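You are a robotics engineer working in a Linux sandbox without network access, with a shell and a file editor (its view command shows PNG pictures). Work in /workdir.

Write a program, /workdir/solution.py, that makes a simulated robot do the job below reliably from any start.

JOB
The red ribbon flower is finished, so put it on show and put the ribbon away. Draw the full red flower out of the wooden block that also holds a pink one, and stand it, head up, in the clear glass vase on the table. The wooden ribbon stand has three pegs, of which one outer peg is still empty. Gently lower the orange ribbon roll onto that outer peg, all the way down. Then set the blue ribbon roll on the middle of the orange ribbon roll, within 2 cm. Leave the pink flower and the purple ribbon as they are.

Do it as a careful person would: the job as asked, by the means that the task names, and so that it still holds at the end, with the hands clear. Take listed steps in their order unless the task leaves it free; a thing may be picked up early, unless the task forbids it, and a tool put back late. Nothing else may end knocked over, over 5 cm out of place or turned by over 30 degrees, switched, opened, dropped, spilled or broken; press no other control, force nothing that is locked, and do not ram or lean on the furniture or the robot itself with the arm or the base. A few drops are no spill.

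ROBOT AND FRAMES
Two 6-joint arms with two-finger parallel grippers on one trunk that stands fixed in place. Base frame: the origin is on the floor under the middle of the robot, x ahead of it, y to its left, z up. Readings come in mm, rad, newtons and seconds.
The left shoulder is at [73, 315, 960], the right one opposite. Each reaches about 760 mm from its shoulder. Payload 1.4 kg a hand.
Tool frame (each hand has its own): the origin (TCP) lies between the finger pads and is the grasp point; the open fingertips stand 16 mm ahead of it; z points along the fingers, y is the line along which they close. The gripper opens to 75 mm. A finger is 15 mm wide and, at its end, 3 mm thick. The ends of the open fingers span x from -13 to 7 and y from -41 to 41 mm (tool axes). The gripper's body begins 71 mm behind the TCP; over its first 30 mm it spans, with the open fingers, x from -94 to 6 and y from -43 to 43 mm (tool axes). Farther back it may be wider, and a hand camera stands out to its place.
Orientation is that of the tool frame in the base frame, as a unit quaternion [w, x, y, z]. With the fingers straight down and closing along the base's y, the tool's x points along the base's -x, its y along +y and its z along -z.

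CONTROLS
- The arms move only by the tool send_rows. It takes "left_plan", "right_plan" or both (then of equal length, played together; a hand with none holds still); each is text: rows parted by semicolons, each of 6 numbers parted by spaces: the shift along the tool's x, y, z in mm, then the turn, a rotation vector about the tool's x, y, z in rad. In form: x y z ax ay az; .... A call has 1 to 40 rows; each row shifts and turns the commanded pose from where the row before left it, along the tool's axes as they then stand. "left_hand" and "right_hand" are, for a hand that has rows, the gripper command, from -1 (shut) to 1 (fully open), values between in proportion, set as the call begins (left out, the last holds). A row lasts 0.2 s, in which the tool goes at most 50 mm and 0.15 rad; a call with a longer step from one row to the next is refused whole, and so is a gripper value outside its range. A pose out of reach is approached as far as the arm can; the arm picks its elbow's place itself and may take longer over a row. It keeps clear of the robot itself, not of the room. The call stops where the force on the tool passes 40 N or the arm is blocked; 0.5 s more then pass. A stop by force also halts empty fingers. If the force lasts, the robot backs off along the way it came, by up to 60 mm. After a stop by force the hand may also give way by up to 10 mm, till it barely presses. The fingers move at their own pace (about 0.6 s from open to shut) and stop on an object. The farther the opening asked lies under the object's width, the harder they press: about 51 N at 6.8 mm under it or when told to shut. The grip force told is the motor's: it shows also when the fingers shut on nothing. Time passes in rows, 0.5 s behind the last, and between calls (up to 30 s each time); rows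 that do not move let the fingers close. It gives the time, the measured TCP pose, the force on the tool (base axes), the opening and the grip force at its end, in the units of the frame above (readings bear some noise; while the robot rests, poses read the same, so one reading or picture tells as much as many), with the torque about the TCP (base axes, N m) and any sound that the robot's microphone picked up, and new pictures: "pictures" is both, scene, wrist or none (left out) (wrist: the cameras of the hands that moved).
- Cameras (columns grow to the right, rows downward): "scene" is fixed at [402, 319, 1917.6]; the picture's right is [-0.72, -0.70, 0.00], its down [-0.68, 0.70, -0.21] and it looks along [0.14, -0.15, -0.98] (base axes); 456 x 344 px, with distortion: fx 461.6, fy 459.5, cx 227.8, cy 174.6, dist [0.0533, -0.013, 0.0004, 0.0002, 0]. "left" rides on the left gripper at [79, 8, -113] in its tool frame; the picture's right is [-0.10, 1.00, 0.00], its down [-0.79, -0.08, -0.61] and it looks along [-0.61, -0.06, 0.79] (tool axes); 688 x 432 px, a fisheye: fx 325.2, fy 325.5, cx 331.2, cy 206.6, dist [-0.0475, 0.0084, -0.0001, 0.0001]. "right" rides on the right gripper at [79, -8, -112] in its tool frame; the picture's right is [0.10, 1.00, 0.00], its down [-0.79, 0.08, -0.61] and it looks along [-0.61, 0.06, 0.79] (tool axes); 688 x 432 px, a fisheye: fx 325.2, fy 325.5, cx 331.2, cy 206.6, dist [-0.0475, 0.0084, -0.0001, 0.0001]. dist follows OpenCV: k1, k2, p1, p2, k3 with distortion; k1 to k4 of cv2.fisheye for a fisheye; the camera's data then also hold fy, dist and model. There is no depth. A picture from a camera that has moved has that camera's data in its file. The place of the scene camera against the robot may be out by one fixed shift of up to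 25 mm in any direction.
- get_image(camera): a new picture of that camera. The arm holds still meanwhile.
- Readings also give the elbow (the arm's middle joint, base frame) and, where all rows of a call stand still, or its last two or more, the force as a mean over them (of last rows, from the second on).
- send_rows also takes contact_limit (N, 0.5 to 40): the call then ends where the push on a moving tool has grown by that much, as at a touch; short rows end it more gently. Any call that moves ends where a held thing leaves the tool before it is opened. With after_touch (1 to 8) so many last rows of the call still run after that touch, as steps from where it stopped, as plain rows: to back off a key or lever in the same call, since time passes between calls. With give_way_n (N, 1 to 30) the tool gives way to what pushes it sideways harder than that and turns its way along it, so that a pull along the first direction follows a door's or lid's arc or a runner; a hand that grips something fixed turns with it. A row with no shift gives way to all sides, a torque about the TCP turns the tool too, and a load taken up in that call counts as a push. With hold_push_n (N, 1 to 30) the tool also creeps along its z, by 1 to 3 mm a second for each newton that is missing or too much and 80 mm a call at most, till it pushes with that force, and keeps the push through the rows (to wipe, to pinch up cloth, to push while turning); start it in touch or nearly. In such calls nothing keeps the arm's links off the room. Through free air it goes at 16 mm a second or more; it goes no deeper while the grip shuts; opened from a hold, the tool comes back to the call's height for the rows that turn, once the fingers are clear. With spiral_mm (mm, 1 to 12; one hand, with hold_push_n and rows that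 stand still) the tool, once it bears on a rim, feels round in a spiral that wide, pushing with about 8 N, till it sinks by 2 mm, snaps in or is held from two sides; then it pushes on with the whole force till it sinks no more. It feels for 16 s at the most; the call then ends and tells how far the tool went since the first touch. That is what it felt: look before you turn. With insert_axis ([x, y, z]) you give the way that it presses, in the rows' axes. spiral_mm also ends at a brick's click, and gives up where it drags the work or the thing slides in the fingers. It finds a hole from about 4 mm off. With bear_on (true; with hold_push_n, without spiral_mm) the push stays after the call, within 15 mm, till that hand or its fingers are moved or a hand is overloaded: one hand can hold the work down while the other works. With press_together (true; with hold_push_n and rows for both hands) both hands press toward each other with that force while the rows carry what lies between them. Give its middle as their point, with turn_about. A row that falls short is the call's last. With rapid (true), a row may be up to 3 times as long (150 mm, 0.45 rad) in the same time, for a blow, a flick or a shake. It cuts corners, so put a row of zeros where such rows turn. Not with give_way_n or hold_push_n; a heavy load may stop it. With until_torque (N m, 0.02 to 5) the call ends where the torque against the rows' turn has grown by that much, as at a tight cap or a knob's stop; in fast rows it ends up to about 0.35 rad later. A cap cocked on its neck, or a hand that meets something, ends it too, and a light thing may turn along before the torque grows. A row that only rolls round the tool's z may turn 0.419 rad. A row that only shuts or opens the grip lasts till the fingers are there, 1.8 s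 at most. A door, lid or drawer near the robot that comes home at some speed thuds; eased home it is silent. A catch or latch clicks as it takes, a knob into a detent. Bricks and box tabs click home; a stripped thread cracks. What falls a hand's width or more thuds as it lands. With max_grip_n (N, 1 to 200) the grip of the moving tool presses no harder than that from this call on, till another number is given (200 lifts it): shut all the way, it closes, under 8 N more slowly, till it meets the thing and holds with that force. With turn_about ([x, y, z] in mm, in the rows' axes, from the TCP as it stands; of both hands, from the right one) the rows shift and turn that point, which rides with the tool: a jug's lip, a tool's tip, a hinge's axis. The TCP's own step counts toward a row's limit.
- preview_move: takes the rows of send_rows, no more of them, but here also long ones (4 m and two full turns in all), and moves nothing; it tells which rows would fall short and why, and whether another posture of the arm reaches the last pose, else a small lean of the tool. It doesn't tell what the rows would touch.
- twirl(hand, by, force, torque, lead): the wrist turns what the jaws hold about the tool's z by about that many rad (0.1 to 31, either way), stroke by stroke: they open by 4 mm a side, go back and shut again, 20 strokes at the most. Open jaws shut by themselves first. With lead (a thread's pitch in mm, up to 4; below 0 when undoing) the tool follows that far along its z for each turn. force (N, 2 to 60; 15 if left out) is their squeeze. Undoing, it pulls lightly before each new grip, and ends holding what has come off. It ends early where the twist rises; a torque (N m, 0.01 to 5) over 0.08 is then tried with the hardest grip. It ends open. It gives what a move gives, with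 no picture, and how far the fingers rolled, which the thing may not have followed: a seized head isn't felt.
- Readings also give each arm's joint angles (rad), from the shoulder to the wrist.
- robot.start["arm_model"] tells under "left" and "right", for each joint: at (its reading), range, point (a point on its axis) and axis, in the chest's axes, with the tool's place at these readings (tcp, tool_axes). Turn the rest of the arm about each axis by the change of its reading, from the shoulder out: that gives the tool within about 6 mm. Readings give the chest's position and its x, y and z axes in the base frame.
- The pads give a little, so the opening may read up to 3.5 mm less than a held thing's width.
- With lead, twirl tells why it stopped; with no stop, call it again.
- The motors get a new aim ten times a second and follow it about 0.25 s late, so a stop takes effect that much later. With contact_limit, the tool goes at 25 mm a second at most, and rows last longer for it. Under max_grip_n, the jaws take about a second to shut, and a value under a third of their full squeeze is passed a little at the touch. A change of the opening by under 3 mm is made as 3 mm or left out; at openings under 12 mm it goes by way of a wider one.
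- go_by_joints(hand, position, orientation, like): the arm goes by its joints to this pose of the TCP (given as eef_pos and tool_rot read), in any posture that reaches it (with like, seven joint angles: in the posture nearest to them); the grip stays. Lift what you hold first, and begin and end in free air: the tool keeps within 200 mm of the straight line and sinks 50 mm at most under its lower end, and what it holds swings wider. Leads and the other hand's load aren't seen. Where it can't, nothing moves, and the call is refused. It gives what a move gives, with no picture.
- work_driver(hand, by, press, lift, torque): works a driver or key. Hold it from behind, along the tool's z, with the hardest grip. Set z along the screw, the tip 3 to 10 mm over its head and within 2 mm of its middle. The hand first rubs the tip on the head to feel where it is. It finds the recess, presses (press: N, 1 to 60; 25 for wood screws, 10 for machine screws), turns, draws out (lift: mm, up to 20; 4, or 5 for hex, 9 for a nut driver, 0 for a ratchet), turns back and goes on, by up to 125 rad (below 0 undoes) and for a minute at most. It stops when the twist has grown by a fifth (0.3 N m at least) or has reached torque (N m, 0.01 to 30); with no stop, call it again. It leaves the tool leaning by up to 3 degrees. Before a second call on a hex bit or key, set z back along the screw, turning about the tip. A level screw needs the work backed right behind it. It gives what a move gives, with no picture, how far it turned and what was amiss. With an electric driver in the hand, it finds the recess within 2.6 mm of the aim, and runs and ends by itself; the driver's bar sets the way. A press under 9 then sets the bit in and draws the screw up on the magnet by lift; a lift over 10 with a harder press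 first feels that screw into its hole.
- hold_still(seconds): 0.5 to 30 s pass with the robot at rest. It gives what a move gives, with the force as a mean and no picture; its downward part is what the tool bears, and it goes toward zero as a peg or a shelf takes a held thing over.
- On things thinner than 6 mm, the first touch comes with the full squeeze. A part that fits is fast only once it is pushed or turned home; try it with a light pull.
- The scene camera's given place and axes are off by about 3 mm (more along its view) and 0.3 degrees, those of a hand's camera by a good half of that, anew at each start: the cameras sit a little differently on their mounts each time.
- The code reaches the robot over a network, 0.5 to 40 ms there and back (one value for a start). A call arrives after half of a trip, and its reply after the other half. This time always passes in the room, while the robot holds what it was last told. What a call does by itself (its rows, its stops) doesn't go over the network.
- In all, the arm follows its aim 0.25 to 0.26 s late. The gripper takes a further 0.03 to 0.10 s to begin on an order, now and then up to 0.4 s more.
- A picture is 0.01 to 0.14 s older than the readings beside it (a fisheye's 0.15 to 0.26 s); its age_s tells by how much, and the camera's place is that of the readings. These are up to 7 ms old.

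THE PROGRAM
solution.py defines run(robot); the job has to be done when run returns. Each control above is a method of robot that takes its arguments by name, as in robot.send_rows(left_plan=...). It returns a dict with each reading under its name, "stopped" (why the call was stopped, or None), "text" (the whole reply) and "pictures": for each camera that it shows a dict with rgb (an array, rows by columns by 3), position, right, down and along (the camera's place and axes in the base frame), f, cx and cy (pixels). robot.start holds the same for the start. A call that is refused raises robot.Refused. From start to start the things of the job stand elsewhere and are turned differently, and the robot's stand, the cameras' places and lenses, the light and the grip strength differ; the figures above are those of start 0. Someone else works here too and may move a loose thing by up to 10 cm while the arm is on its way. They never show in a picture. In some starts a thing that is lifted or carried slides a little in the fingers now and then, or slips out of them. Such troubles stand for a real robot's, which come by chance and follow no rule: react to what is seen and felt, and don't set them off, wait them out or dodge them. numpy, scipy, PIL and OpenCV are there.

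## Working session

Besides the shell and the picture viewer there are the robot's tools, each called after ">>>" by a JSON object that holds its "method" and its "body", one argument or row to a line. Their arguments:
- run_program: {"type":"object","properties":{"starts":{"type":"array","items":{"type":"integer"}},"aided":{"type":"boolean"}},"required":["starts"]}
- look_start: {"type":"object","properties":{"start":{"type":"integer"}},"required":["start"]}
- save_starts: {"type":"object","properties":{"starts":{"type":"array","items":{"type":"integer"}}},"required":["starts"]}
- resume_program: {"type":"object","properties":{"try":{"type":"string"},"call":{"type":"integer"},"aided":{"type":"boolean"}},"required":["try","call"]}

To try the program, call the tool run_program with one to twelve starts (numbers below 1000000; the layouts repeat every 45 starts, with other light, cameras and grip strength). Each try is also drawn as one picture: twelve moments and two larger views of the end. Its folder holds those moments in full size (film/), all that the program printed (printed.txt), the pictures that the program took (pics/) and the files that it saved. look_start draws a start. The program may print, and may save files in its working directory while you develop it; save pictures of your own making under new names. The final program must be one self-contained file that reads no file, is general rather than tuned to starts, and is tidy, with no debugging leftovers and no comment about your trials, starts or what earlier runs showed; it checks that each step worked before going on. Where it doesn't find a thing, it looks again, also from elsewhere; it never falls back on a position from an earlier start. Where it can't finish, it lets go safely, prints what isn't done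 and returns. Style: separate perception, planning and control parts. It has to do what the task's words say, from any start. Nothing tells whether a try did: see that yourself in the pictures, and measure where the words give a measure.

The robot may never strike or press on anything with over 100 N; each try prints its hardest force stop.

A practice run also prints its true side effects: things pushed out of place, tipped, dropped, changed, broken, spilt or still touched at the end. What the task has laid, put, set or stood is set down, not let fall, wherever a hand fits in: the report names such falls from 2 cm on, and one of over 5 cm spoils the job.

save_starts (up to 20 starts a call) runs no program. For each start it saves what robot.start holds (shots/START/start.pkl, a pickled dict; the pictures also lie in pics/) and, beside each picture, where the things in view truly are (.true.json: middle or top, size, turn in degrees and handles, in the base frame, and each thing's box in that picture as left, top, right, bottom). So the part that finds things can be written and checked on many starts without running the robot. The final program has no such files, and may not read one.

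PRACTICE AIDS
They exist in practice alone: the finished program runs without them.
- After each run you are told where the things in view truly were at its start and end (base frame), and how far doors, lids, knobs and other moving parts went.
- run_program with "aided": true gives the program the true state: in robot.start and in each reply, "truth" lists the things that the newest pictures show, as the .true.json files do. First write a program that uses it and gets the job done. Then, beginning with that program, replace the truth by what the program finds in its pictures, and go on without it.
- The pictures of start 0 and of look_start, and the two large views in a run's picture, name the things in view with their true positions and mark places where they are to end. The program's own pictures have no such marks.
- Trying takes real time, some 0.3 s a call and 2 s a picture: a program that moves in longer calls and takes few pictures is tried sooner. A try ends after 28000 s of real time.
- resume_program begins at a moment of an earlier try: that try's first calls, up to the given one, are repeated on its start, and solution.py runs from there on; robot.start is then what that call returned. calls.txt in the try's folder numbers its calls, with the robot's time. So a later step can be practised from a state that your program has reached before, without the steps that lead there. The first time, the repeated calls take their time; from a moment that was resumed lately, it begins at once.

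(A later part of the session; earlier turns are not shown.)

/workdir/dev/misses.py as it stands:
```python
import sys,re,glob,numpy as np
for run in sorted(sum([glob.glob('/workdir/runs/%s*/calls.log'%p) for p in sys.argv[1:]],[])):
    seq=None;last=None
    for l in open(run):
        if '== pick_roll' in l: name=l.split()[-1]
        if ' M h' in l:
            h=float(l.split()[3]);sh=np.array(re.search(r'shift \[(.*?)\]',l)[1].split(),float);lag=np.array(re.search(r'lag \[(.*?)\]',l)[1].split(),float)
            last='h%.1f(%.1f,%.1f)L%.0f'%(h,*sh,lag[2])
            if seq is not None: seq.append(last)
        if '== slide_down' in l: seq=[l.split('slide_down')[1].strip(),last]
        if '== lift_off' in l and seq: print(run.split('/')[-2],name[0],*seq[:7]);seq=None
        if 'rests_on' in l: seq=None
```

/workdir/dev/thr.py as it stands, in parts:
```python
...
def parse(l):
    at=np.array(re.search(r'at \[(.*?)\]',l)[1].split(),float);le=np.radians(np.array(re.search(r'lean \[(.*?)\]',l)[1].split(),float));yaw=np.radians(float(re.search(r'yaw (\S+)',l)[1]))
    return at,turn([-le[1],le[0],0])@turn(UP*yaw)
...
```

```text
truly, at the end (base frame, mm): finished flower middle [523.0, 130.0, 858.0], turned 4.0 degrees; glass vase middle [510.0, 120.0, 825.0], turned -13.0 degrees; ribbon roll middle [629.0, -217.0, 788.0], turned 69.0 degrees; third ribbon stand peg top [628.0, -215.0, 776.0], turned -90.0 degrees; ribbon roll middle [628.0, -216.0, 813.0], turned 176.0 degrees; glued petal middle [454.0, 256.0, 954.0], its own corners [[465.0, 253.0, 949.0], [457.0, 268.0, 962.0], [442.0, 261.0, 962.0], [450.0, 246.0, 949.0]], 84% lying open; glued petal middle [438.0, 233.0, 954.0], its own corners [[446.0, 241.0, 949.0], [431.0, 243.0, 963.0], [428.0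, 226.0, 962.0], [444.0, 224.0, 949.0]], 84% lying open; glued petal middle [465.0, 250.0, 966.0], its own corners [[474.0, 247.0, 959.0], [473.0, 253.0, 979.0], [457.0, 253.0, 978.0], [457.0, 246.0, 958.0]], 42% lying open; glued petal middle [446.0, 230.0, 965.0], its own corners [[450.0, 238.0, 958.0], [443.0, 238.0, 977.0], [442.0, 222.0, 977.0], [450.0, 222.0, 958.0]], 42% lying open; glued petal middle [483.0, 253.0, 955.0], its own corners [[486.0, 242.0, 951.0], [495.0, 255.0, 965.0], [481.0, 265.0, 964.0], [473.0, 252.0, 950.0]], 77% lying open; glued petal middle [451.0, 206.0, 954.0], its own corners [[448.0, 216.0, 948.0], [439.0, 204.0, 963.0], [452.0, 194.0, 963.0], [462.0, 208.0, 950.0]], 83% lying open; glued petal middle [465.0, 211.0, 966.0], its own corners [[457.0, 214.0, 958.0], [456.0, 208.0, 978.0], [472.0, 208.0, 979.0], [473.0, 213.0, 959.0]], 39% lying open; glued petal middle [485.0, 230.0, 967.0], its own corners [[482.0, 222.0, 959.0], [488.0, 222.0, 979.0], [488.0, 239.0, 979.0], [482.0, 239.0, 959.0]], 37% lying open; finished flower middle [470.0, 230.0, 868.0], turned -90.0 degrees; glued petal middle [494.0, 226.0, 956.0], its own corners [[487.0, 219.0, 950.0], [502.0, 217.0, 965.0], [503.0, 233.0, 966.0], [489.0, 235.0, 950.0]], 79% lying open; glued petal middle [476.0, 204.0, 956.0], its own corners [[466.0, 207.0, 950.0], [471.0, 193.0, 964.0], [486.0, 198.0, 965.0], [482.0, 213.0, 951.0]], 81% lying open

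start 4542: the program ran to its end; ended at 208 s after 144 calls; force stops 0; side effects: none; picture: runs/038_start4542/film.png
truly, at the start (base frame, mm): finished flower middle [571.0, 380.0, 868.0], turned -90.0 degrees; glass vase middle [448.0, 264.0, 825.0], turned -32.0 degrees; ribbon roll middle [534.0, -195.0, 772.0], turned -43.0 degrees; third ribbon stand peg top [580.0, -65.0, 776.0], turned -90.0 degrees; ribbon roll middle [417.0, 84.0, 772.0], turned 141.0 degrees; glued petal middle [405.0, 406.0, 954.0], its own corners [[415.0, 403.0, 949.0], [408.0, 418.0, 962.0], [393.0, 411.0, 962.0], [400.0, 396.0, 949.0]], 84% lying open; glued petal middle [389.0, 383.0, 954.0], its own corners [[396.0, 391.0, 949.0], [381.0, 393.0, 963.0], [379.0, 376.0, 962.0], [395.0, 374.0, 949.0]], 84% lying open; ribbon end middle [550.0, -177.0, 773.0], its own corners [[559.0, -208.0, 760.0], [522.0, -162.0, 760.0], [522.0, -162.0, 785.0], [559.0, -208.0, 785.0]], 15% lying open; glued petal middle [416.0, 400.0, 966.0], its own corners [[424.0, 397.0, 959.0], [423.0, 403.0, 979.0], [407.0, 403.0, 978.0], [408.0, 396.0, 958.0]], 42% lying open; finished flower middle [421.0, 380.0, 868.0], turned -90.0 degrees; glued petal middle [433.0, 403.0, 955.0], its own corners [[436.0, 392.0, 951.0], [445.0, 405.0, 965.0], [432.0, 415.0, 964.0], [423.0, 402.0, 950.0]], 78% lying open; glued petal middle [396.0, 380.0, 965.0], its own corners [[400.0, 388.0, 958.0], [393.0, 388.0, 977.0], [393.0, 372.0, 977.0], [400.0, 372.0, 958.0]], 44% lying open; glued petal middle [401.0, 356.0, 954.0], its own corners [[398.0, 366.0, 948.0], [389.0, 354.0, 963.0], [403.0, 344.0, 963.0], [412.0, 358.0, 950.0]], 82% lying open; glued petal middle [436.0, 380.0, 967.0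], its own corners [[433.0, 372.0, 959.0], [439.0, 372.0, 979.0], [438.0, 388.0, 979.0], [433.0, 388.0, 959.0]], 37% lying open; glued petal middle [415.0, 361.0, 966.0], its own corners [[407.0, 364.0, 958.0], [406.0, 358.0, 978.0], [422.0, 357.0, 979.0], [424.0, 363.0, 959.0]], 38% lying open; glued petal middle [445.0, 376.0, 956.0], its own corners [[437.0, 369.0, 950.0], [452.0, 367.0, 965.0], [454.0, 383.0, 966.0], [440.0, 385.0, 950.0]], 80% lying open
truly, at the end (base frame, mm): finished flower middle [461.0, 273.0, 858.0], turned 2.0 degrees; glass vase middle [448.0, 264.0, 825.0], turned -32.0 degrees; ribbon roll middle [581.0, -64.0, 788.0], turned -58.0 degrees; third ribbon stand peg top [581.0, -64.0, 776.0], turned -90.0 degrees; ribbon roll middle [582.0, -65.0, 813.0], turned 123.0 degrees; glued petal middle [389.0, 383.0, 954.0], its own corners [[396.0, 391.0, 949.0], [381.0, 393.0, 963.0], [379.0, 376.0, 962.0], [395.0, 374.0, 949.0]], 84% lying open; glued petal middle [405.0, 406.0, 954.0], its own corners [[415.0, 403.0, 949.0], [408.0, 418.0, 962.0], [393.0, 411.0, 962.0], [400.0, 396.0, 949.0]], 85% lying open; glued petal middle [396.0, 380.0, 965.0], its own corners [[400.0, 388.0, 958.0], [393.0, 388.0, 977.0], [393.0, 372.0, 977.0], [400.0, 372.0, 958.0]], 44% lying open; glued petal middle [416.0, 400.0, 966.0], its own corners [[424.0, 397.0, 959.0], [423.0, 403.0, 979.0], [407.0, 403.0, 978.0], [408.0, 396.0, 958.0]], 42% lying open; glued petal middle [401.0, 356.0, 954.0], its own corners [[398.0, 366.0, 948.0], [389.0, 354.0, 963.0], [403.0, 344.0, 963.0], [412.0, 358.0, 950.0]], 82% lying open; glued petal middle [415.0, 361.0, 966.0], its own corners [[407.0, 364.0, 958.0], [406.0, 358.0, 978.0], [422.0, 357.0, 979.0], [424.0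, 363.0, 959.0]], 38% lying open; glued petal middle [433.0, 403.0, 955.0], its own corners [[436.0, 392.0, 951.0], [445.0, 405.0, 965.0], [432.0, 415.0, 964.0], [423.0, 402.0, 950.0]], 78% lying open; glued petal middle [436.0, 380.0, 967.0], its own corners [[433.0, 372.0, 959.0], [439.0, 372.0, 979.0], [438.0, 388.0, 979.0], [433.0, 388.0, 959.0]], 37% lying open; glued petal middle [426.0, 354.0, 955.0], its own corners [[416.0, 357.0, 950.0], [421.0, 342.0, 964.0], [437.0, 348.0, 965.0], [432.0, 363.0, 951.0]], 81% lying open; finished flower middle [421.0, 380.0, 868.0], turned -90.0 degrees; glued petal middle [445.0, 376.0, 956.0], its own corners [[437.0, 369.0, 950.0], [452.0, 367.0, 965.0], [454.0, 383.0, 966.0], [440.0, 385.0, 950.0]], 80% lying open

start 4543: the program ran to its end; ended at 282 s after 195 calls; force stops 0; side effects: none; picture: runs/038_start4543/film.png
truly, at the start (base frame, mm): finished flower middle [621.0, 230.0, 868.0], turned -90.0 degrees; glass vase middle [622.0, 101.0, 825.0], turned -160.0 degrees; ribbon roll middle [478.0, -168.0, 772.0], turned -53.0 degrees; third ribbon stand peg top [630.0, -215.0, 776.0], turned -90.0 degrees; ribbon roll middle [540.0, -86.0, 772.0], turned 10.0 degrees; glued petal middle [439.0, 233.0, 954.0], its own corners [[446.0, 241.0, 949.0], [431.0, 243.0, 963.0], [429.0, 226.0, 962.0], [445.0, 224.0, 949.0]], 84% lying open; glued petal middle [455.0, 256.0, 954.0], its own corners [[465.0, 253.0, 949.0], [458.0, 268.0, 962.0], [443.0, 261.0, 962.0], [450.0, 246.0, 949.0]], 84% lying open; glued petal middle [446.0, 230.0, 965.0], its own corners [[450.0, 238.0, 958.0], [443.0, 238.0, 977.0], [443.0, 222.0, 977.0], [450.0, 222.0, 958.0]], 44% lying open; finished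 flower middle [471.0, 230.0, 868.0], turned -90.0 degrees; glued petal middle [451.0, 206.0, 954.0], its own corners [[448.0, 216.0, 948.0], [439.0, 204.0, 963.0], [453.0, 194.0, 963.0], [462.0, 208.0, 950.0]], 82% lying open; glued petal middle [466.0, 250.0, 966.0], its own corners [[474.0, 247.0, 959.0], [473.0, 253.0, 979.0], [457.0, 253.0, 978.0], [458.0, 246.0, 958.0]], 42% lying open; glued petal middle [483.0, 253.0, 955.0], its own corners [[486.0, 242.0, 951.0], [495.0, 255.0, 965.0], [482.0, 265.0, 964.0], [473.0, 252.0, 950.0]], 78% lying open; glued petal middle [465.0, 211.0, 966.0], its own corners [[457.0, 214.0, 958.0], [456.0, 208.0, 978.0], [472.0, 207.0, 979.0], [474.0, 213.0, 959.0]], 38% lying open; glued petal middle [476.0, 204.0, 955.0], its own corners [[466.0, 207.0, 950.0], [471.0, 192.0, 964.0], [487.0, 198.0, 965.0], [482.0, 213.0, 951.0]], 81% lying open; ribbon end middle [497.0, -153.0, 773.0], its own corners [[500.0, -185.0, 760.0], [471.0, -134.0, 760.0], [471.0, -134.0, 785.0], [500.0, -185.0, 785.0]], 16% lying open; glued petal middle [486.0, 230.0, 967.0], its own corners [[483.0, 222.0, 959.0], [489.0, 222.0, 979.0], [488.0, 238.0, 979.0], [483.0, 238.0, 959.0]], 37% lying open
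truly, at the end (base frame, mm): finished flower middle [638.0, 105.0, 858.0], turned -23.0 degrees; glass vase middle [622.0, 101.0, 825.0], turned -161.0 degrees; ribbon roll middle [635.0, -214.0, 788.0], turned -54.0 degrees; third ribbon stand peg top [634.0, -216.0, 776.0], turned -89.0 degrees; ribbon roll middle [634.0, -216.0, 813.0], turned 7.0 degrees; glued petal middle [455.0, 256.0, 954.0], its own corners [[465.0, 253.0, 949.0], [458.0, 268.0, 962.0], [443.0, 261.0, 962.0], [450.0, 246.0, 949.0]], 84% lying open; glued petal middle [439.0, 233.0, 954.0], its own corners [[446.0, 241.0, 949.0], [431.0, 243.0, 963.0], [429.0, 226.0, 962.0], [445.0, 224.0, 949.0]], 84% lying open; glued petal middle [466.0, 250.0, 966.0], its own corners [[474.0, 247.0, 959.0], [473.0, 253.0, 979.0], [457.0, 253.0, 978.0], [458.0, 246.0, 958.0]], 42% lying open; glued petal middle [446.0, 230.0, 965.0], its own corners [[450.0, 238.0, 958.0], [443.0, 238.0, 977.0], [443.0, 222.0, 977.0], [450.0, 222.0, 958.0]], 44% lying open; glued petal middle [483.0, 253.0, 955.0], its own corners [[486.0, 242.0, 951.0], [495.0, 255.0, 965.0], [482.0, 265.0, 964.0], [473.0, 252.0, 950.0]], 78% lying open; glued petal middle [451.0, 206.0, 954.0], its own corners [[448.0, 216.0, 948.0], [439.0, 204.0, 963.0], [453.0, 194.0, 963.0], [462.0, 208.0, 950.0]], 82% lying open; glued petal middle [465.0, 211.0, 966.0], its own corners [[457.0, 214.0, 958.0], [456.0, 208.0, 978.0], [472.0, 207.0, 979.0], [474.0, 213.0, 959.0]], 38% lying open; glued petal middle [486.0, 230.0, 967.0], its own corners [[483.0, 222.0, 959.0], [489.0, 222.0, 979.0], [488.0, 238.0, 979.0], [483.0, 238.0, 959.0]], 37% lying open; finished flower middle [471.0, 230.0, 868.0], turned -90.0 degrees; glued petal middle [495.0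, 226.0, 956.0], its own corners [[487.0, 219.0, 950.0], [502.0, 217.0, 965.0], [504.0, 233.0, 966.0], [490.0, 235.0, 950.0]], 80% lying open; glued petal middle [476.0, 204.0, 955.0], its own corners [[466.0, 207.0, 950.0], [471.0, 192.0, 964.0], [487.0, 198.0, 965.0], [482.0, 213.0, 951.0]], 81% lying open
```

```bash
cd /workdir && ls && ls src && wc -l src/*.py && cat solution.py | head -30 && ls runs | tail -15
```

```text
dev
pics
runs
shots
solution.py
src
src_024
src_028
src_031
src_035
start0
view
00_head.py
10_view.py
12_search.py
14_outline.py
20_plan.py
22_tasks.py
30_control.py
40_job.py
  112 src/00_head.py
  100 src/10_view.py
  141 src/12_search.py
  261 src/14_outline.py
  247 src/20_plan.py
  139 src/22_tasks.py
  153 src/30_control.py
  507 src/40_job.py
 1660 total
import sys; sys.path.insert(0,'/workdir/dev')
import hooks
def run(robot): hooks.run(robot)
037_start4551
037_start4558
037_start4566
037_start4567
037_start4571
038_start4533
038_start4534
038_start4536
038_start4537
038_start4538
038_start4539
038_start4540
038_start4541
038_start4542
038_start4543
```

```bash
cd /workdir && python dev/misses.py 038; grep -h TROUBLE runs/038*/calls.log; cat dev/build.sh
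```

```text
038_start4543 o (-0.9, 0) h3.1(1.4,1.1)L5 h0.8(-0.8,0.8)L9
038_start4543 o (-3, 0) h4.9(2.5,2.2)L6 h0.4(2.5,2.3)L8 h0.3(2.2,2.4)L13
038_start4543 o (0.3, 0) h9.8(-0.1,0.1)L5 h4.6(-0.7,0.1)L6 h0.6(-1.7,0.1)L7 h0.1(-2.0,-0.0)L13
038_start4543 o (-4.6, 0) h2.6(4.3,1.9)L2 h1.8(2.6,1.9)L7
#!/bin/bash
cd /workdir && cat src/[0-9]*.py > dev/sol.py
```

```bash
cd /workdir && cp solution.py dev/devsol_stub_backup.py && cat src/[0-9]*.py > solution.py && python -c "import ast;ast.parse(open('solution.py').read());print('ok')" && grep -n "open(\|import \|pickle\|truth" solution.py; sed -n 1,620p solution.py
```

```text
ok
7:from collections import namedtuple
8:from functools import cached_property, partial
9:from itertools import combinations, product
11:import cv2
12:import numpy as np
13:from scipy.ndimage import map_coordinates
14:from scipy.spatial.transform import Rotation
"""Stand the red flower in the vase, then thread the orange and the blue roll on the free outer peg.

Lengths are in mm and poses in the robot's base frame.  Four parts follow:
perception (pictures to poses), planning (poses to paths that keep clear),
control (paths to rows) and the job, which checks each step before the next.
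"""
from collections import namedtuple
from functools import cached_property, partial
from itertools import combinations, product

import cv2
import numpy as np
from scipy.ndimage import map_coordinates
from scipy.spatial.transform import Rotation

# The sizes of the things of the job.
TABLE_Z = 760.0
STAND_HALF = np.array([129.6, 42.2])
STAND_HEIGHT = 16.2
BEVEL = 3.0
PEG_PITCH = 85.0
PEG_RADIUS = 3.75
PEG_TOP = 94.7
BLOCK_HALF = np.array([110.0, 40.0])
BLOCK_HEIGHT = 50.0
HOLE_PITCH = 75.0
ROLL_HEIGHT = 25.0
HOLE_RADIUS = 5.8
VASE_RADIUS, VASE_BORE = 36.2, 34.5
VASE_HEIGHT = 130.0
FOOT_HEIGHT = 11.0
STEM_LENGTH = 168.0
HEAD_RADIUS = 45.0
HEAD_HEIGHT = 50.0
# The middle of the head of a flower that leans in the vase: how far aside, and how high.
LEANING_HEAD = (64.0, 180.0)

# A roll's radius and height; the arc in degrees that its loose end covers, and how far that stands off at last;
# the mix of R, G and B in which its ribbon is darkest; and its core's outline as a Fourier series.
Roll = namedtuple("Roll", "radius height end_arc end_gap mix core")
ROLLS = {
    "orange": Roll(radius=26.55, height=24.5, end_arc=140, end_gap=8.5, mix=(-0.3, 1, 0),
                   core=[(21.5, 0), (1.07, -1.2), (0.69, 2.8), (0.37, -0.4), (0.19, 2.4), (0.15, -1.6)]),
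    "blue": Roll(radius=28.3, height=24.2, end_arc=70, end_gap=3.5, mix=(1, 0, -0.3),
                 core=[(20.5, 0), (0.21, 1.7)]),
}

UP = np.array([0.0, 0.0, 1.0])

# A place and a rotation matrix; for a path, each is a stack of them.
Pose = namedtuple("Pose", "at axes")


class Trouble(Exception):
    """A step cannot be finished."""


def unit(vector):
    return vector / np.linalg.norm(vector, axis=-1, keepdims=True)


def turn(vector):
    """The rotation matrix of a rotation vector."""
    return Rotation.from_rotvec(vector).as_matrix()


def turn_vector(matrix):
    return Rotation.from_matrix(matrix).as_rotvec()


def relative(pose, frame):
    """The pose as it lies in this frame."""
    return Pose((pose.at - frame.at) @ frame.axes, frame.axes.T @ pose.axes)


def carried(pose, frame):
    """The pose that is given in this frame."""
    return Pose(frame.at + frame.axes @ pose.at, frame.axes @ pose.axes)


def heading(angle):
    """Level unit vectors at these angles from the x axis."""
    return np.stack([np.cos(angle), np.sin(angle), np.zeros_like(angle)], -1)


def at_height(point, z):
    return np.array([point[0], point[1], z], float)


def position(place):
    """Of a place that is a pose or a mere point."""
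    return place.at if isinstance(place, Pose) else place


def shifted(place, by):
    return Pose(place.at + by, place.axes) if isinstance(place, Pose) else place + by


def on_table(pose):
    """The pose set upright on the table."""
    return Pose(at_height(pose.at, TABLE_Z), turn(UP * np.arctan2(*pose.axes[1::-1, 0])))


def level_distance(a, b):
    return float(np.hypot(a[0] - b[0], a[1] - b[1]))


def peg_foot(stand, place=-1):
    """The places along the stand are -1 for the free outer peg, 0 for the middle one and 1 for the purple roll's."""
    return stand.at + stand.axes @ [place * PEG_PITCH, 0, STAND_HEIGHT]


# ----------------------------------------------------------------------------
# Perception: cameras and colours
# ----------------------------------------------------------------------------

# Hue and its half width in degrees, then the saturations at which a colour sets in and is full.
COLOURS = {
    "red": (2, 22, 0.35, 0.65),
    "orange": (3, 24, 0.20, 0.45),
    "blue": (215, 25, 0.20, 0.45),
    "purple": (280, 32, 0.20, 0.45),
    "pink": (335, 20, 0.15, 0.30),
    "wood": (33, 18, 0.14, 0.28),
}


def ramp(value, low, high):
    return np.clip((value - low) / (high - low), 0, 1)


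class View:
    """A picture, white-balanced, with its camera."""

    def __init__(self, picture):
        left, _, right = np.linalg.svd(np.column_stack([picture[k] for k in ("right", "down", "along")]))
        self.axes = left @ right
        self.origin = np.array(picture["position"], float)
        self.focal = np.array([picture["f"], picture.get("fy", picture["f"])])
        self.centre = np.array([picture["cx"], picture["cy"]])
        self.dist = np.array(picture["dist"], float)
        self.fisheye = picture["model"] == "fisheye"
        self.rgb = self._balanced(picture["rgb"].astype(np.float32))
        self._images = {}

    @staticmethod
    def _balanced(rgb):
        pixels = rgb[::3, ::3].reshape(-1, 3)
        bright = pixels[pixels.mean(1) > np.percentile(pixels.mean(1), 55)]
        grey = np.median(bright, 0)
        for _ in range(2):
            ratio = bright / grey
            plain = np.ptp(ratio, axis=1) < 0.12 * ratio.max(1)
            if plain.any():
                grey = np.median(bright[plain], 0)
        return (rgb / np.maximum(grey, 1) * 0.7).astype(np.float32)

    @cached_property
    def hsv(self):
        return cv2.cvtColor(cv2.GaussianBlur(self.rgb, (0, 0), 0.6), cv2.COLOR_RGB2HSV)

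    @cached_property
    def grey(self):
        return self.rgb.mean(2)

    def mixed(self, mix):
        """The weighted sum of the red, green and blue channels."""
        if mix not in self._images:
            self._images[mix] = self.rgb @ np.float32(mix)
        return self._images[mix]

    def colour(self, name):
        """How much each pixel has this colour, from 0 to 1."""
        if name not in self._images:
            hue, saturation, value = self.hsv.transpose(2, 0, 1)
            if name == "white":
                share = ramp(saturation, 0.45, 0.2) * ramp(value, 0.2, 0.35)
            else:
                middle, width, faint, full = COLOURS[name]
                off = np.abs((hue - middle + 180) % 360 - 180)
                share = ramp(off, width, 0.6 * width) * ramp(saturation, faint, full) * ramp(value, 0.06, 0.14)
            self._images[name] = share.astype(np.float32)
        return self._images[name]

    def project(self, points):
        local = (points - self.origin) @ self.axes
        across = np.maximum(np.hypot(local[..., 0], local[..., 1]), 1e-9)
        if self.fisheye:
            angle = np.arctan2(across, local[..., 2])
            radius = angle * np.polyval(np.r_[self.dist[::-1], 1], angle ** 2)
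        else:
            slope = np.minimum(across / np.maximum(local[..., 2], 1e-6), 1.5)
            radius = slope * np.polyval([self.dist[1], self.dist[0], 1], slope ** 2)
        return local[..., :2] * (radius / across)[..., None] * self.focal + self.centre

    def inside(self, pixels, margin=2):
        rows, columns = self.rgb.shape[:2]
        good = np.all((pixels >= margin) & (pixels <= np.array([columns, rows]) - 1 - margin), -1)
        if self.fisheye:
            good &= np.linalg.norm((pixels - self.centre) / self.focal, axis=-1) < 1.03
        return good

    def sample(self, image, points, outside=0.0):
        """The values of an image where these points in space appear."""
        pixels = self.project(points)
        return np.where(self.inside(pixels), read_pixels(image, pixels), outside)


def read_pixels(image, pixels):
    return map_coordinates(image, [pixels[..., 1], pixels[..., 0]], order=1, mode="nearest")


# ----------------------------------------------------------------------------
# Perception: finding things on level planes
# ----------------------------------------------------------------------------

# The middle and the half sides of the patch that is searched, and the side of its cells.
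WORKSPACE = (np.array([560.0, 40.0]), np.array([340.0, 620.0]))
CELL = 2.0


class Plane:
    """A level patch at some height, onto which a view's images are laid."""

    def __init__(self, view, height, near=None, span=None):
        middle, half = WORKSPACE if near is None else (near[:2], (span, span))
        x, y = (np.arange(m - h, m + h, CELL) for m, h in zip(middle, half))
        self.points = np.stack([*np.meshgrid(x, y, indexing="ij"), np.full((len(x), len(y)), TABLE_Z + height)], -1)
        self.pixels = view.project(self.points)
        self.seen = view.inside(self.pixels).astype(np.float32)

    def lay(self, image):
        return read_pixels(image, self.pixels) * self.seen

    def within(self, point, distance):
        return np.hypot(*(self.points[..., :2] - point[:2]).transpose(2, 0, 1)) < distance

    def best(self, score):
        """The point of the highest score, on the table, and that score."""
        cell = np.unravel_index(np.argmax(score), score.shape)
        return at_height(self.points[cell], TABLE_Z), float(score[cell])


def ring_mean(image, inner, outer):
    """For each cell of a plane, the image's mean between these distances from it."""
    steps = np.arange(-int(outer / CELL) - 1, int(outer / CELL) + 2) * CELL
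    radius = np.hypot(*np.meshgrid(steps, steps))
    ring = (radius >= inner) & (radius <= outer)
    return cv2.filter2D(image, -1, (ring / ring.sum()).astype(np.float32), borderType=cv2.BORDER_CONSTANT)


def find_roll(view, name, height=ROLL_HEIGHT, near=None, span=None):
    """Where a ring of this colour lies round a white core, or None."""
    plane = Plane(view, height, near, span)
    colour, white = plane.lay(view.colour(name)), plane.lay(view.colour("white"))
    ring = np.minimum(ring_mean(colour, 21, 28), 0.6) / 0.6
    core = ring_mean(white, 8, 17) * (1 - ring_mean(colour, 0, 17))
    grey = plane.lay(view.grey)
    hole = ramp(1 - ring_mean(grey, 0, 4) / np.maximum(ring_mean(grey, 9, 16), 0.1), 0.03, 0.3)
    at, score = plane.best(ring * core ** 2 * hole * (1 - ring_mean(colour, 40, 48)))
    return at if score > 0.25 else None


def find_head(view, name, near=None, span=None):
    """The place on the table under a flower's head of this colour, or None."""
    plane = Plane(view, FOOT_HEIGHT + STEM_LENGTH + HEAD_HEIGHT / 2, near, span)
    colour = plane.lay(view.colour(name))
    at, score = plane.best(ring_mean(colour, 8, 38) - 0.5 * ring_mean(colour, 50, 62))
    return at if score > 0.3 else None


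def find_head_over_vase(view, vase):
    """The place on the table under the head of a red flower that leans in the vase, or None."""
    heads = vase + heading(np.linspace(0, 2 * np.pi, 24, endpoint=False)) * LEANING_HEAD[0] + UP * LEANING_HEAD[1]
    ball = np.array(list(product((-14, 0, 14), repeat=3)))
    scores = view.sample(view.colour("red"), heads[:, None] + ball).mean(1)
    return at_height(heads[np.argmax(scores)], TABLE_Z) if scores.max() > 0.4 else None


def find_board(view, image, outline, half, height, near, span):
    """The pose of the board, with its middle within span of near, that the image fills best, or None."""
    plane = Plane(view, height, near, span + half[0] + 30)
    filled = plane.lay(image)
    layers = np.dstack([filled, plane.seen - filled, plane.within(near, span)]).astype(np.float32)
    middle = (np.array(filled.shape[::-1]) - 1) / 2
    inner, outer = (tuple(np.int32(size[::-1] / CELL) * 2 + 1) for size in (half, half + 18))
    found = []
    for degrees in range(0, 180, 3):
        spin = cv2.getRotationMatrix2D(tuple(middle), degrees, 1)
        spun = cv2.warpAffine(layers, spin, filled.shape[::-1], flags=cv2.INTER_LINEAR | cv2.WARP_INVERSE_MAP)
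        under, round_it = (cv2.boxFilter(spun, -1, size, normalize=False) for size in (inner, outer))
        border = (round_it - under)[..., 0] / (np.prod(outer) - np.prod(inner))
        score = (under[..., 0] - 0.3 * under[..., 1]) / np.prod(inner) - 0.5 * border - (spun[..., 2] < 0.5)
        _, best, _, cell = cv2.minMaxLoc(score)
        found.append((best, degrees, spin @ [*cell, 1]))
    score, degrees, cell = max(found, key=lambda each: each[0])
    if score < 0.25:
        return None
    guess = Pose(at_height(plane.points[0, 0, :2] + cell[::-1] * CELL, TABLE_Z), turn(UP * np.radians(degrees)))
    fit = fit_outline(view, guess, outline, (4, 3, 2.5), free_play(5, 0.003, 0.05))
    return Pose(guess.at, on_table(fit).axes)


def find_vase(view, near=None, span=None):
    """Where the thin dark ring of the vase's rim shows, or None."""
    plane = Plane(view, VASE_HEIGHT, near, span)
    if not plane.seen[1:].any():
        return None
    cell_pixels = np.median(np.linalg.norm(np.diff(plane.pixels, axis=0), axis=-1)[plane.seen[1:] > 0])
    grey = plane.lay(cv2.GaussianBlur(view.grey, (0, 0), max(0.5 * cell_pixels, 0.3)))
    plain = plane.lay(view.colour("white"))

    def beyond(image, offset):
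        move = np.float32([[1, 0, -offset[1] / CELL], [0, 1, -offset[0] / CELL]])
        return cv2.warpAffine(image, move, image.shape[::-1])

    score, ways = 0, heading(np.linspace(0, 2 * np.pi, 32, endpoint=False))
    for way in ways:
        beside = np.minimum(beyond(grey, way * (VASE_RADIUS - 5)), beyond(grey, way * (VASE_RADIUS + 5)))
        darker = 1 - beyond(grey, way * VASE_RADIUS) / np.maximum(beside, 0.1)
        score = score + ramp(darker, 0, 0.15) * beyond(plain, way * (VASE_RADIUS - 6))
    at, score = plane.best(score / len(ways))
    return at if score > 0.45 else None


def find_stand(view, purple):
    """The stand under the purple roll; its x axis points from the free outer peg to that roll."""
    roll = view.project(purple + UP * (STAND_HEIGHT + ROLL_HEIGHT / 2))
    rim = view.project(purple + UP * (STAND_HEIGHT + ROLL_HEIGHT / 2) + view.axes[:, 0] * 32)
    wood = cv2.circle(view.colour("wood").copy(), np.int32(roll), int(np.linalg.norm(rim - roll)), 1, -1)
    stand = find_board(view, wood, stand_outline, STAND_HALF, STAND_HEIGHT / 2, purple, PEG_PITCH + 20)
    if stand is not None and stand.axes[:, 0] @ (purple - stand.at) < 0:
        stand = Pose(stand.at, turn(UP * np.pi) @ stand.axes)
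    return stand


def survey(view):
    """All things of the job as the scene camera shows them; those not seen are left out."""
    found = {name: find_roll(view, name) for name in ("orange", "blue")}
    found["vase"], found["pink"] = find_vase(view), find_head(view, "pink")
    found["purple"] = find_roll(view, "purple", STAND_HEIGHT + ROLL_HEIGHT)
    if found["purple"] is not None:
        found["stand"] = find_stand(view, found["purple"])
    if found["pink"] is not None:
        heads = cv2.dilate(np.maximum(view.colour("pink"), view.colour("red")), np.ones((3, 3)))
        wood = np.maximum(view.colour("wood"), 0.3 * heads)
        block = find_board(view, wood, block_outline, BLOCK_HALF, BLOCK_HEIGHT / 2, found["pink"], BLOCK_HALF[0])
< truncated lines 356-357 >
...not None:
            found["red"] = find_head(view, "red", 2 * block.at - found["pink"], 130)
    return {name: place for name, place in found.items() if place is not None}


# ----------------------------------------------------------------------------
# Perception: fitting outlines in the hand's pictures
# ----------------------------------------------------------------------------

# Points of an edge in a thing's own frame, with the edge's direction and the way from its dark
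# side to its light side; the mix of R, G and B that shows it, the dark side's colour, and how far
# in mm the real edge may stray from this ideal one.
Edge = namedtuple("Edge", "points along outward mix colour stray")
GREY, WOOD_ON_GREY, DARK_WOOD = (0.3, 0.4, 0.3), (-0.9, 0, 1), (-0.3, 0, 1)
# A thing's outline is a function that gives its edges for an eye at some place in the thing's frame.
Fit = namedtuple("Fit", "at axes support")


def straight_edge(start, end, outward, count, *looks):
    points = start + np.linspace(0.05, 0.95, count)[:, None] * (end - start)
    return Edge(points, np.tile(unit(end - start), (count, 1)), np.tile(outward, (count, 1)), *looks)


def round_edge(middle, radius, angles, outward, *looks):
    ways = heading(angles)
    return Edge(middle + ways * np.reshape(radius, (-1, 1)), np.cross(UP, ways), ways * outward, *looks)


def cylinder_edges(eye, foot, radius, height, counts, *looks):
    """The outline of an upright cylinder as seen from the eye: both sides, the top and the bottom."""
    towards = np.arctan2(*(eye - foot)[1::-1])
    graze = np.arccos(min(radius / max(level_distance(eye, foot), 1e-6), 1))
    edges = [straight_edge(foot + way * radius, foot + way * radius + UP * height, way, counts[0], *looks)
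             for way in heading(towards + np.array([-graze, graze]))]
    spread = (np.arange(counts[1]) + 0.5) / counts[1] * 1.8 - 0.9
    for z, far_side in ((height, eye[2] > foot[2] + height), (0, eye[2] < foot[2])):
        angles = towards + (np.pi + spread * (np.pi - graze) if far_side else spread * graze)
        arc = round_edge(foot + UP * z, radius, angles, 1, *looks)
        edges.append(arc._replace(outward=arc.outward + UP * (1 if z else -1)))
    return edges


def box_edges(eye, half, height, *looks):
    """The four rounded edges that outline a box which is seen from above."""
    edges = []
    for axis in (0, 1):
        for side in (-1, 1):
            way, along = np.eye(3)[axis] * side, np.eye(3)[1 - axis] * half[1 - axis]
            facing = eye @ way > half[axis]
            middle = way * (half[axis] - BEVEL) + UP * (BEVEL if facing else height - BEVEL)
            outward = unit(np.cross(along, middle - eye))
            outward *= np.sign(outward @ (way + UP * (-1 if facing else 1)))
            middle = middle + BEVEL * outward
            edges.append(straight_edge(middle - along, middle + along, outward, int(half[1 - axis] / 2), *looks))
    return edges


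def block_outline(eye):
    edges = box_edges(eye, BLOCK_HALF, BLOCK_HEIGHT, WOOD_ON_GREY, "wood", 0.2)
    corners = np.array([[x, y, 0] for x in (-1, 1) for y in (-1, 1)]) * np.r_[BLOCK_HALF - BEVEL, 0]
    left = unit(np.cross(UP, -eye))
    for way in (left, -left):
        corner = max(corners, key=lambda each: unit((each - eye) * [1, 1, 0]) @ way) + BEVEL * way
        edges.append(straight_edge(corner, corner + UP * BLOCK_HEIGHT, way, 15, WOOD_ON_GREY, "wood", 0.2))
    return edges


def rim_outline(_eye):
    """Both sides of the dark line that the vase's rim makes."""
    angles = np.linspace(0, 2 * np.pi, 60, endpoint=False)
    return [round_edge(UP * VASE_HEIGHT, VASE_RADIUS + way, angles, way, GREY, None, 0.3) for way in (-1, 1)]


def stand_outline(eye, rolls_on_peg=0):
    edges = box_edges(eye, STAND_HALF, STAND_HEIGHT, WOOD_ON_GREY, "wood", 0.15)
    for place, rolls in ((-1, rolls_on_peg), (0, 0), (1, 1)):
        foot = np.array([place * PEG_PITCH, 0, STAND_HEIGHT + rolls * ROLL_HEIGHT])
        *sides, top, bottom = cylinder_edges(eye, foot, PEG_RADIUS, PEG_TOP - foot[2], (22, 3),
                                             DARK_WOOD, "wood", 0.1)
        edges += sides + [top._replace(mix=WOOD_ON_GREY)] + ([] if rolls else [bottom])
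    return edges


def top_in_sight(eye):
    """Whether a roll's top shows to an eye at this place in the roll's frame."""
    return unit(eye - UP * ROLL_HEIGHT)[2] > 0.075


def roll_outline(eye, name, lifted):
    """The roll's frame lies in the middle of its underside.  Once it is lifted, its outer winding sags."""
    roll = ROLLS[name]
    edges = []
    for edge in cylinder_edges(eye, np.zeros(3), roll.radius, roll.height, (12, 30), roll.mix, name, 0.15):
        ways = unit(edge.points * [1, 1, 0])
        angles = np.degrees(np.arctan2(ways[:, 1], ways[:, 0]))
        bulge = np.interp(angles, (0, roll.end_arc), (0.7, roll.end_gap), left=0, right=0)
        stray = np.where(bulge > 0, 1.5, 0.5) if lifted else edge.stray
        edges.append(edge._replace(points=edge.points + ways * bulge[:, None], stray=stray + 0.4 * bulge))
    if top_in_sight(eye):
        top, angles = UP * roll.height, np.linspace(0, 2 * np.pi, 48, endpoint=False)
        radius = sum(size * np.cos(k * angles + phase) for k, (size, phase) in enumerate(roll.core))
        core = round_edge(top, radius, angles, -1, roll.mix, None, 0.1)
        edges.append(core._replace(along=unit(np.roll(core.points, -1, 0) - np.roll(core.points, 1, 0))))
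        edges.append(round_edge(top, HOLE_RADIUS, angles[::2], 1, GREY, None, 0.1))
    return edges


def trace_edge(view, pose, edge, reach):
    """For each point of the edge: its pixel as found, the normal there, whether it is found and whether in view."""
    points = pose.at + edge.points @ pose.axes.T
    pixels = view.project(points)
    along = unit(view.project(points + 0.2 * edge.along @ pose.axes.T) - pixels + 1e-9)
    normal = along[:, ::-1] * [1, -1]
    outward = view.project(points + 0.2 * edge.outward @ pose.axes.T) - pixels
    normal *= np.sign((normal * outward).sum(1))[:, None]
    steps = np.arange(-reach - 2, reach + 2.01, 0.25 if reach < 4 else 0.5)
    line = pixels[:, None] + steps[:, None] * normal[:, None]
    values = sum(read_pixels(view.mixed(edge.mix), line + k * along[:, None]) for k in (-1, 0, 1)) / 3
    gap = int(round(1 / (steps[1] - steps[0])))
    rise = slope = values[:, 3 * gap:-gap] - values[:, gap:-3 * gap]
    offsets = steps[2 * gap:-2 * gap]
    if edge.colour:
        colour = read_pixels(view.colour(edge.colour), line)
        rise = rise * colour[:, :-4 * gap] * (1 - 0.5 * colour[:, 4 * gap:])
    best = np.argmax(rise * np.exp(-0.5 * (offsets / reach) ** 2), 1)
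    close = np.abs(offsets - offsets[best][:, None]) < 2
    weights = np.maximum(slope - 0.6 * np.where(close, slope, 0).max(1)[:, None], 0) * close
    shift = weights @ offsets / np.maximum(weights.sum(1), 1e-9)
    visible = view.inside(pixels, 4)
    found = visible & (rise[np.arange(len(best)), best] > 0.02) & (np.abs(shift) < reach - 0.3)
    return pixels + normal * shift[:, None], normal, found, visible


def free_play(shift, lean, spin):
    """How far a guessed pose may be out: in mm, in its lean and in its turn about the upright."""
    return np.diag([shift, shift, shift, lean, lean, spin])


def roll_play(view, guess, shift, lean):
    """A roll that is seen edge-on tells neither how far away it is nor how it leans that way."""
    play = free_play(shift, lean, 0.1)
    if not top_in_sight((view.origin - guess.at) @ guess.axes):
        sight = unit(at_height(guess.at - view.origin, 0))
        for part, way in ((slice(0, 3), sight), (slice(3, 6), np.cross(UP, sight))):
            play[part] -= np.outer(way, way) @ play[part]
    return play


def fit_outline(view, guess, outline, reaches, play):
    """Move a thing from its guessed pose till its outline lies on the picture's edges.

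    The support is the share of the outline that does, and nil if the thing would lean far beyond its play.
    """
    pose, state = Pose(guess.at, guess.axes), np.zeros(6)

    def moved(shares):
        by = play @ shares
        return Pose(guess.at + by[:3], turn(by[3:]) @ guess.axes)

    for reach in reaches:
        edges = outline((view.origin - pose.at) @ pose.axes)
        traces = [trace_edge(view, pose, edge, reach) for edge in edges]
        targets, normals, found, visible = (np.concatenate(part) for part in zip(*traces))
        points = np.concatenate([edge.points for edge in edges])
        stray = np.concatenate([np.zeros(len(edge.points)) + edge.stray for edge in edges])
        stray = np.hypot(0.2, stray * view.focal[0] / np.linalg.norm(pose.at - view.origin))

        def misses(shares):
            at, axes = moved(shares)
            return ((view.project(at + points @ axes.T) - targets) * normals).sum(1)

        for width in (reach / 2, reach / 4, reach / 8, reach / 8):
            miss = misses(state)
            slopes = np.stack([misses(state + step) - miss for step in np.eye(6) * 1e-3], 1) * 1e3
            weights = found / (stray ** 2 + (miss / np.maximum(width / stray, 1)) ** 2) / 4
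            normal_matrix = slopes.T @ (slopes * weights[:, None]) + np.eye(6)
            state = state - np.linalg.solve(normal_matrix, slopes.T @ (weights * miss) + state)
        pose = moved(state)
    agree = found & (np.abs(misses(state)) < np.minimum(2 * stray, 2))
    return Fit(*pose, agree.sum() / max(visible.sum(), 60) * (np.linalg.norm(state[3:5]) < 5.5))


def best_fit(view, guesses, outline, reaches, play):
    """The fit from the guess that does best, made good from there."""
    best = max((fit_outline(view, guess, outline, reaches, play) for guess in guesses), key=lambda fit: fit.support)
    return fit_outline(view, best, outline, (3, 2.5, 2.5), play) if best.support else best


def fit_roll(view, name, guess, turns):
    """The pose of a roll that lies; which way its loose end points is tried at these turns from the guess."""
    guesses = [Pose(guess.at, guess.axes @ turn(UP * by)) for by in turns]
    outline = partial(roll_outline, name=name, lifted=False)
    return best_fit(view, guesses, outline, (12, 7, 4, 3), roll_play(view, guess, 7, 0.04))


def fit_held_roll(view, name, guess, pinch):
    """The pose of a roll in the fingers; it may have slid down or swung about the line of their pinch."""
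    outline, play = partial(roll_outline, name=name, lifted=True), roll_play(view, guess, 3, 0.06)
    fit = fit_outline(view, guess, outline, (4, 3, 2.5, 2.5), play)
    if fit.support > 0.62:
        return fit
    middle, guesses = guess.axes[:, 2] * 0.75 * ROLL_HEIGHT, []
    turns = (0, -0.27, 0.27) if top_in_sight((view.origin - guess.at) @ guess.axes) else (0,)
    for down, swing, spin in product((0, 6, 12), turns, turns):
        swung = turn(pinch * swing)
        guesses.append(Pose(guess.at + middle - swung @ middle - UP * down, swung @ guess.axes @ turn(UP * spin)))
    slid = best_fit(view, guesses, outline, (10, 6, 4, 3), play)
    return slid if slid.support > fit.support + 0.12 else fit


def fit_near(view, guess, outline, spread):
    """The pose of an upright thing that may lie so many mm from the guess."""
    shifts = [np.zeros(3), *(heading(np.arange(6) * np.pi / 3) * spread)][:7 if spread else 1]
    guesses = [Pose(guess.at + shift, guess.axes) for shift in shifts]
    return best_fit(view, guesses, outline, (24, 16, 10, 6, 4, 2.5), free_play(12, 0.04, 0.08))


def purple_is_in_place(view, stand):
    """The pegs look alike, so a fit may be out by a whole peg; the purple roll tells, if it is in the picture."""
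    ring = heading(np.linspace(0, 2 * np.pi, 12, endpoint=False)) * 22 + UP * ROLL_HEIGHT / 2
    on_middle_peg = view.sample(view.colour("purple"), peg_foot(stand, 0) + ring)
    on_last_peg = view.sample(view.colour("purple"), peg_foot(stand, 1) + ring, outside=0.5)
    return on_last_peg.mean() > on_middle_peg.mean() + 0.15


def find_stem(view, low, high, span):
    """The two points, each moved sideways by up to span onto a thin dark line; None if there is no such line."""
    aside, offsets = unit(np.cross(high - low, low - view.origin)), np.arange(-span, span, 0.25)
    shares = np.linspace(0, 1, 50)[:, None]
    strip = (low + shares * (high - low))[:, None] + offsets[:, None] * aside
    left, middle, right = (view.sample(view.grey, strip + by * aside) for by in (-3, 0, 3))
    seen = (left > 0) & (right > 0)
    dark = seen * ramp(1 - middle / np.maximum(np.minimum(left, right), 0.05), 0, 0.9)
    ends = np.stack(np.meshgrid(*[np.arange(len(offsets))] * 2), -1).reshape(-1, 2)
    cells = np.rint(ends[:, 0] + shares * (ends[:, 1] - ends[:, 0])).astype(int)
    score = np.take_along_axis(dark, cells, 1).sum(0) / max(seen.any(1).sum(), 15)
    if score.max() < 0.3:
        return None
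    moves = offsets[ends[score > 0.95 * score.max()]].mean(0)
    return low + moves[0] * aside, high + moves[1] * aside


def find_glass(view, rim):
    """The middle of the vase's rim near this guess, from close by and below it; None if the vase is not there."""
    grey = np.log(cv2.GaussianBlur(view.grey, (0, 0), 0.9) + 0.1)
    across, down = (np.abs(cv2.Sobel(grey, -1, *order)) / 8 for order in ((1, 0), (0, 1)))
    upright, level = (cv2.blur(cv2.dilate(ramp(a - 0.5 * b, 0.003, 0.015), np.ones((3, 3))), (3, 3))
                      for a, b in ((across, down), (down, across)))
    towards = np.arctan2(*(view.origin - rim)[1::-1])
    graze = np.arccos(VASE_BORE / level_distance(view.origin, rim))
    lines = [(level, heading(towards + np.linspace(-0.85, 0.85, 16) * graze) * VASE_BORE, 4 * UP),
             (level, -heading(towards + np.linspace(-1.2, 1.2, 16)) * VASE_BORE, -4 * UP)]
    lines += [(upright, way * VASE_BORE - np.linspace(2, 36, 10)[:, None] * UP, 4 * way)
              for way in heading(towards + np.array([-graze, graze]))]
    ahead = -heading(towards)
    shifts = np.array(list(product(np.arange(-14, 15, 2), np.arange(-18, 19, 1.5), np.arange(-15, 16, 1.5))))
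    middles, scores = rim + shifts @ [ahead, np.cross(UP, ahead), UP], 0
    for lean in (-0.06, 0, 0.06):
        shares = []
        for image, points, beside in lines:
            at = middles[:, None] + points @ turn(ahead * lean).T
            shares.append((view.sample(image, at) - 0.4 * view.sample(image, at + beside)).mean(1))
        scores = np.maximum(scores, (np.mean(shares, 0) + np.sort(shares, 0)[1]) / 2)
    return middles[np.argmax(scores)] if scores.max() > 0.6 else None


# ----------------------------------------------------------------------------
# Planning: the arms' reach, the room round them, and paths
# ----------------------------------------------------------------------------

# The arm's six joints are yaw, shoulder, elbow, and the wrist's pitch, swing and roll.
SHOULDERS = {"left": np.array([60.0, 300.0, 960.0]), "right": np.array([60.0, -300.0, 960.0])}
```

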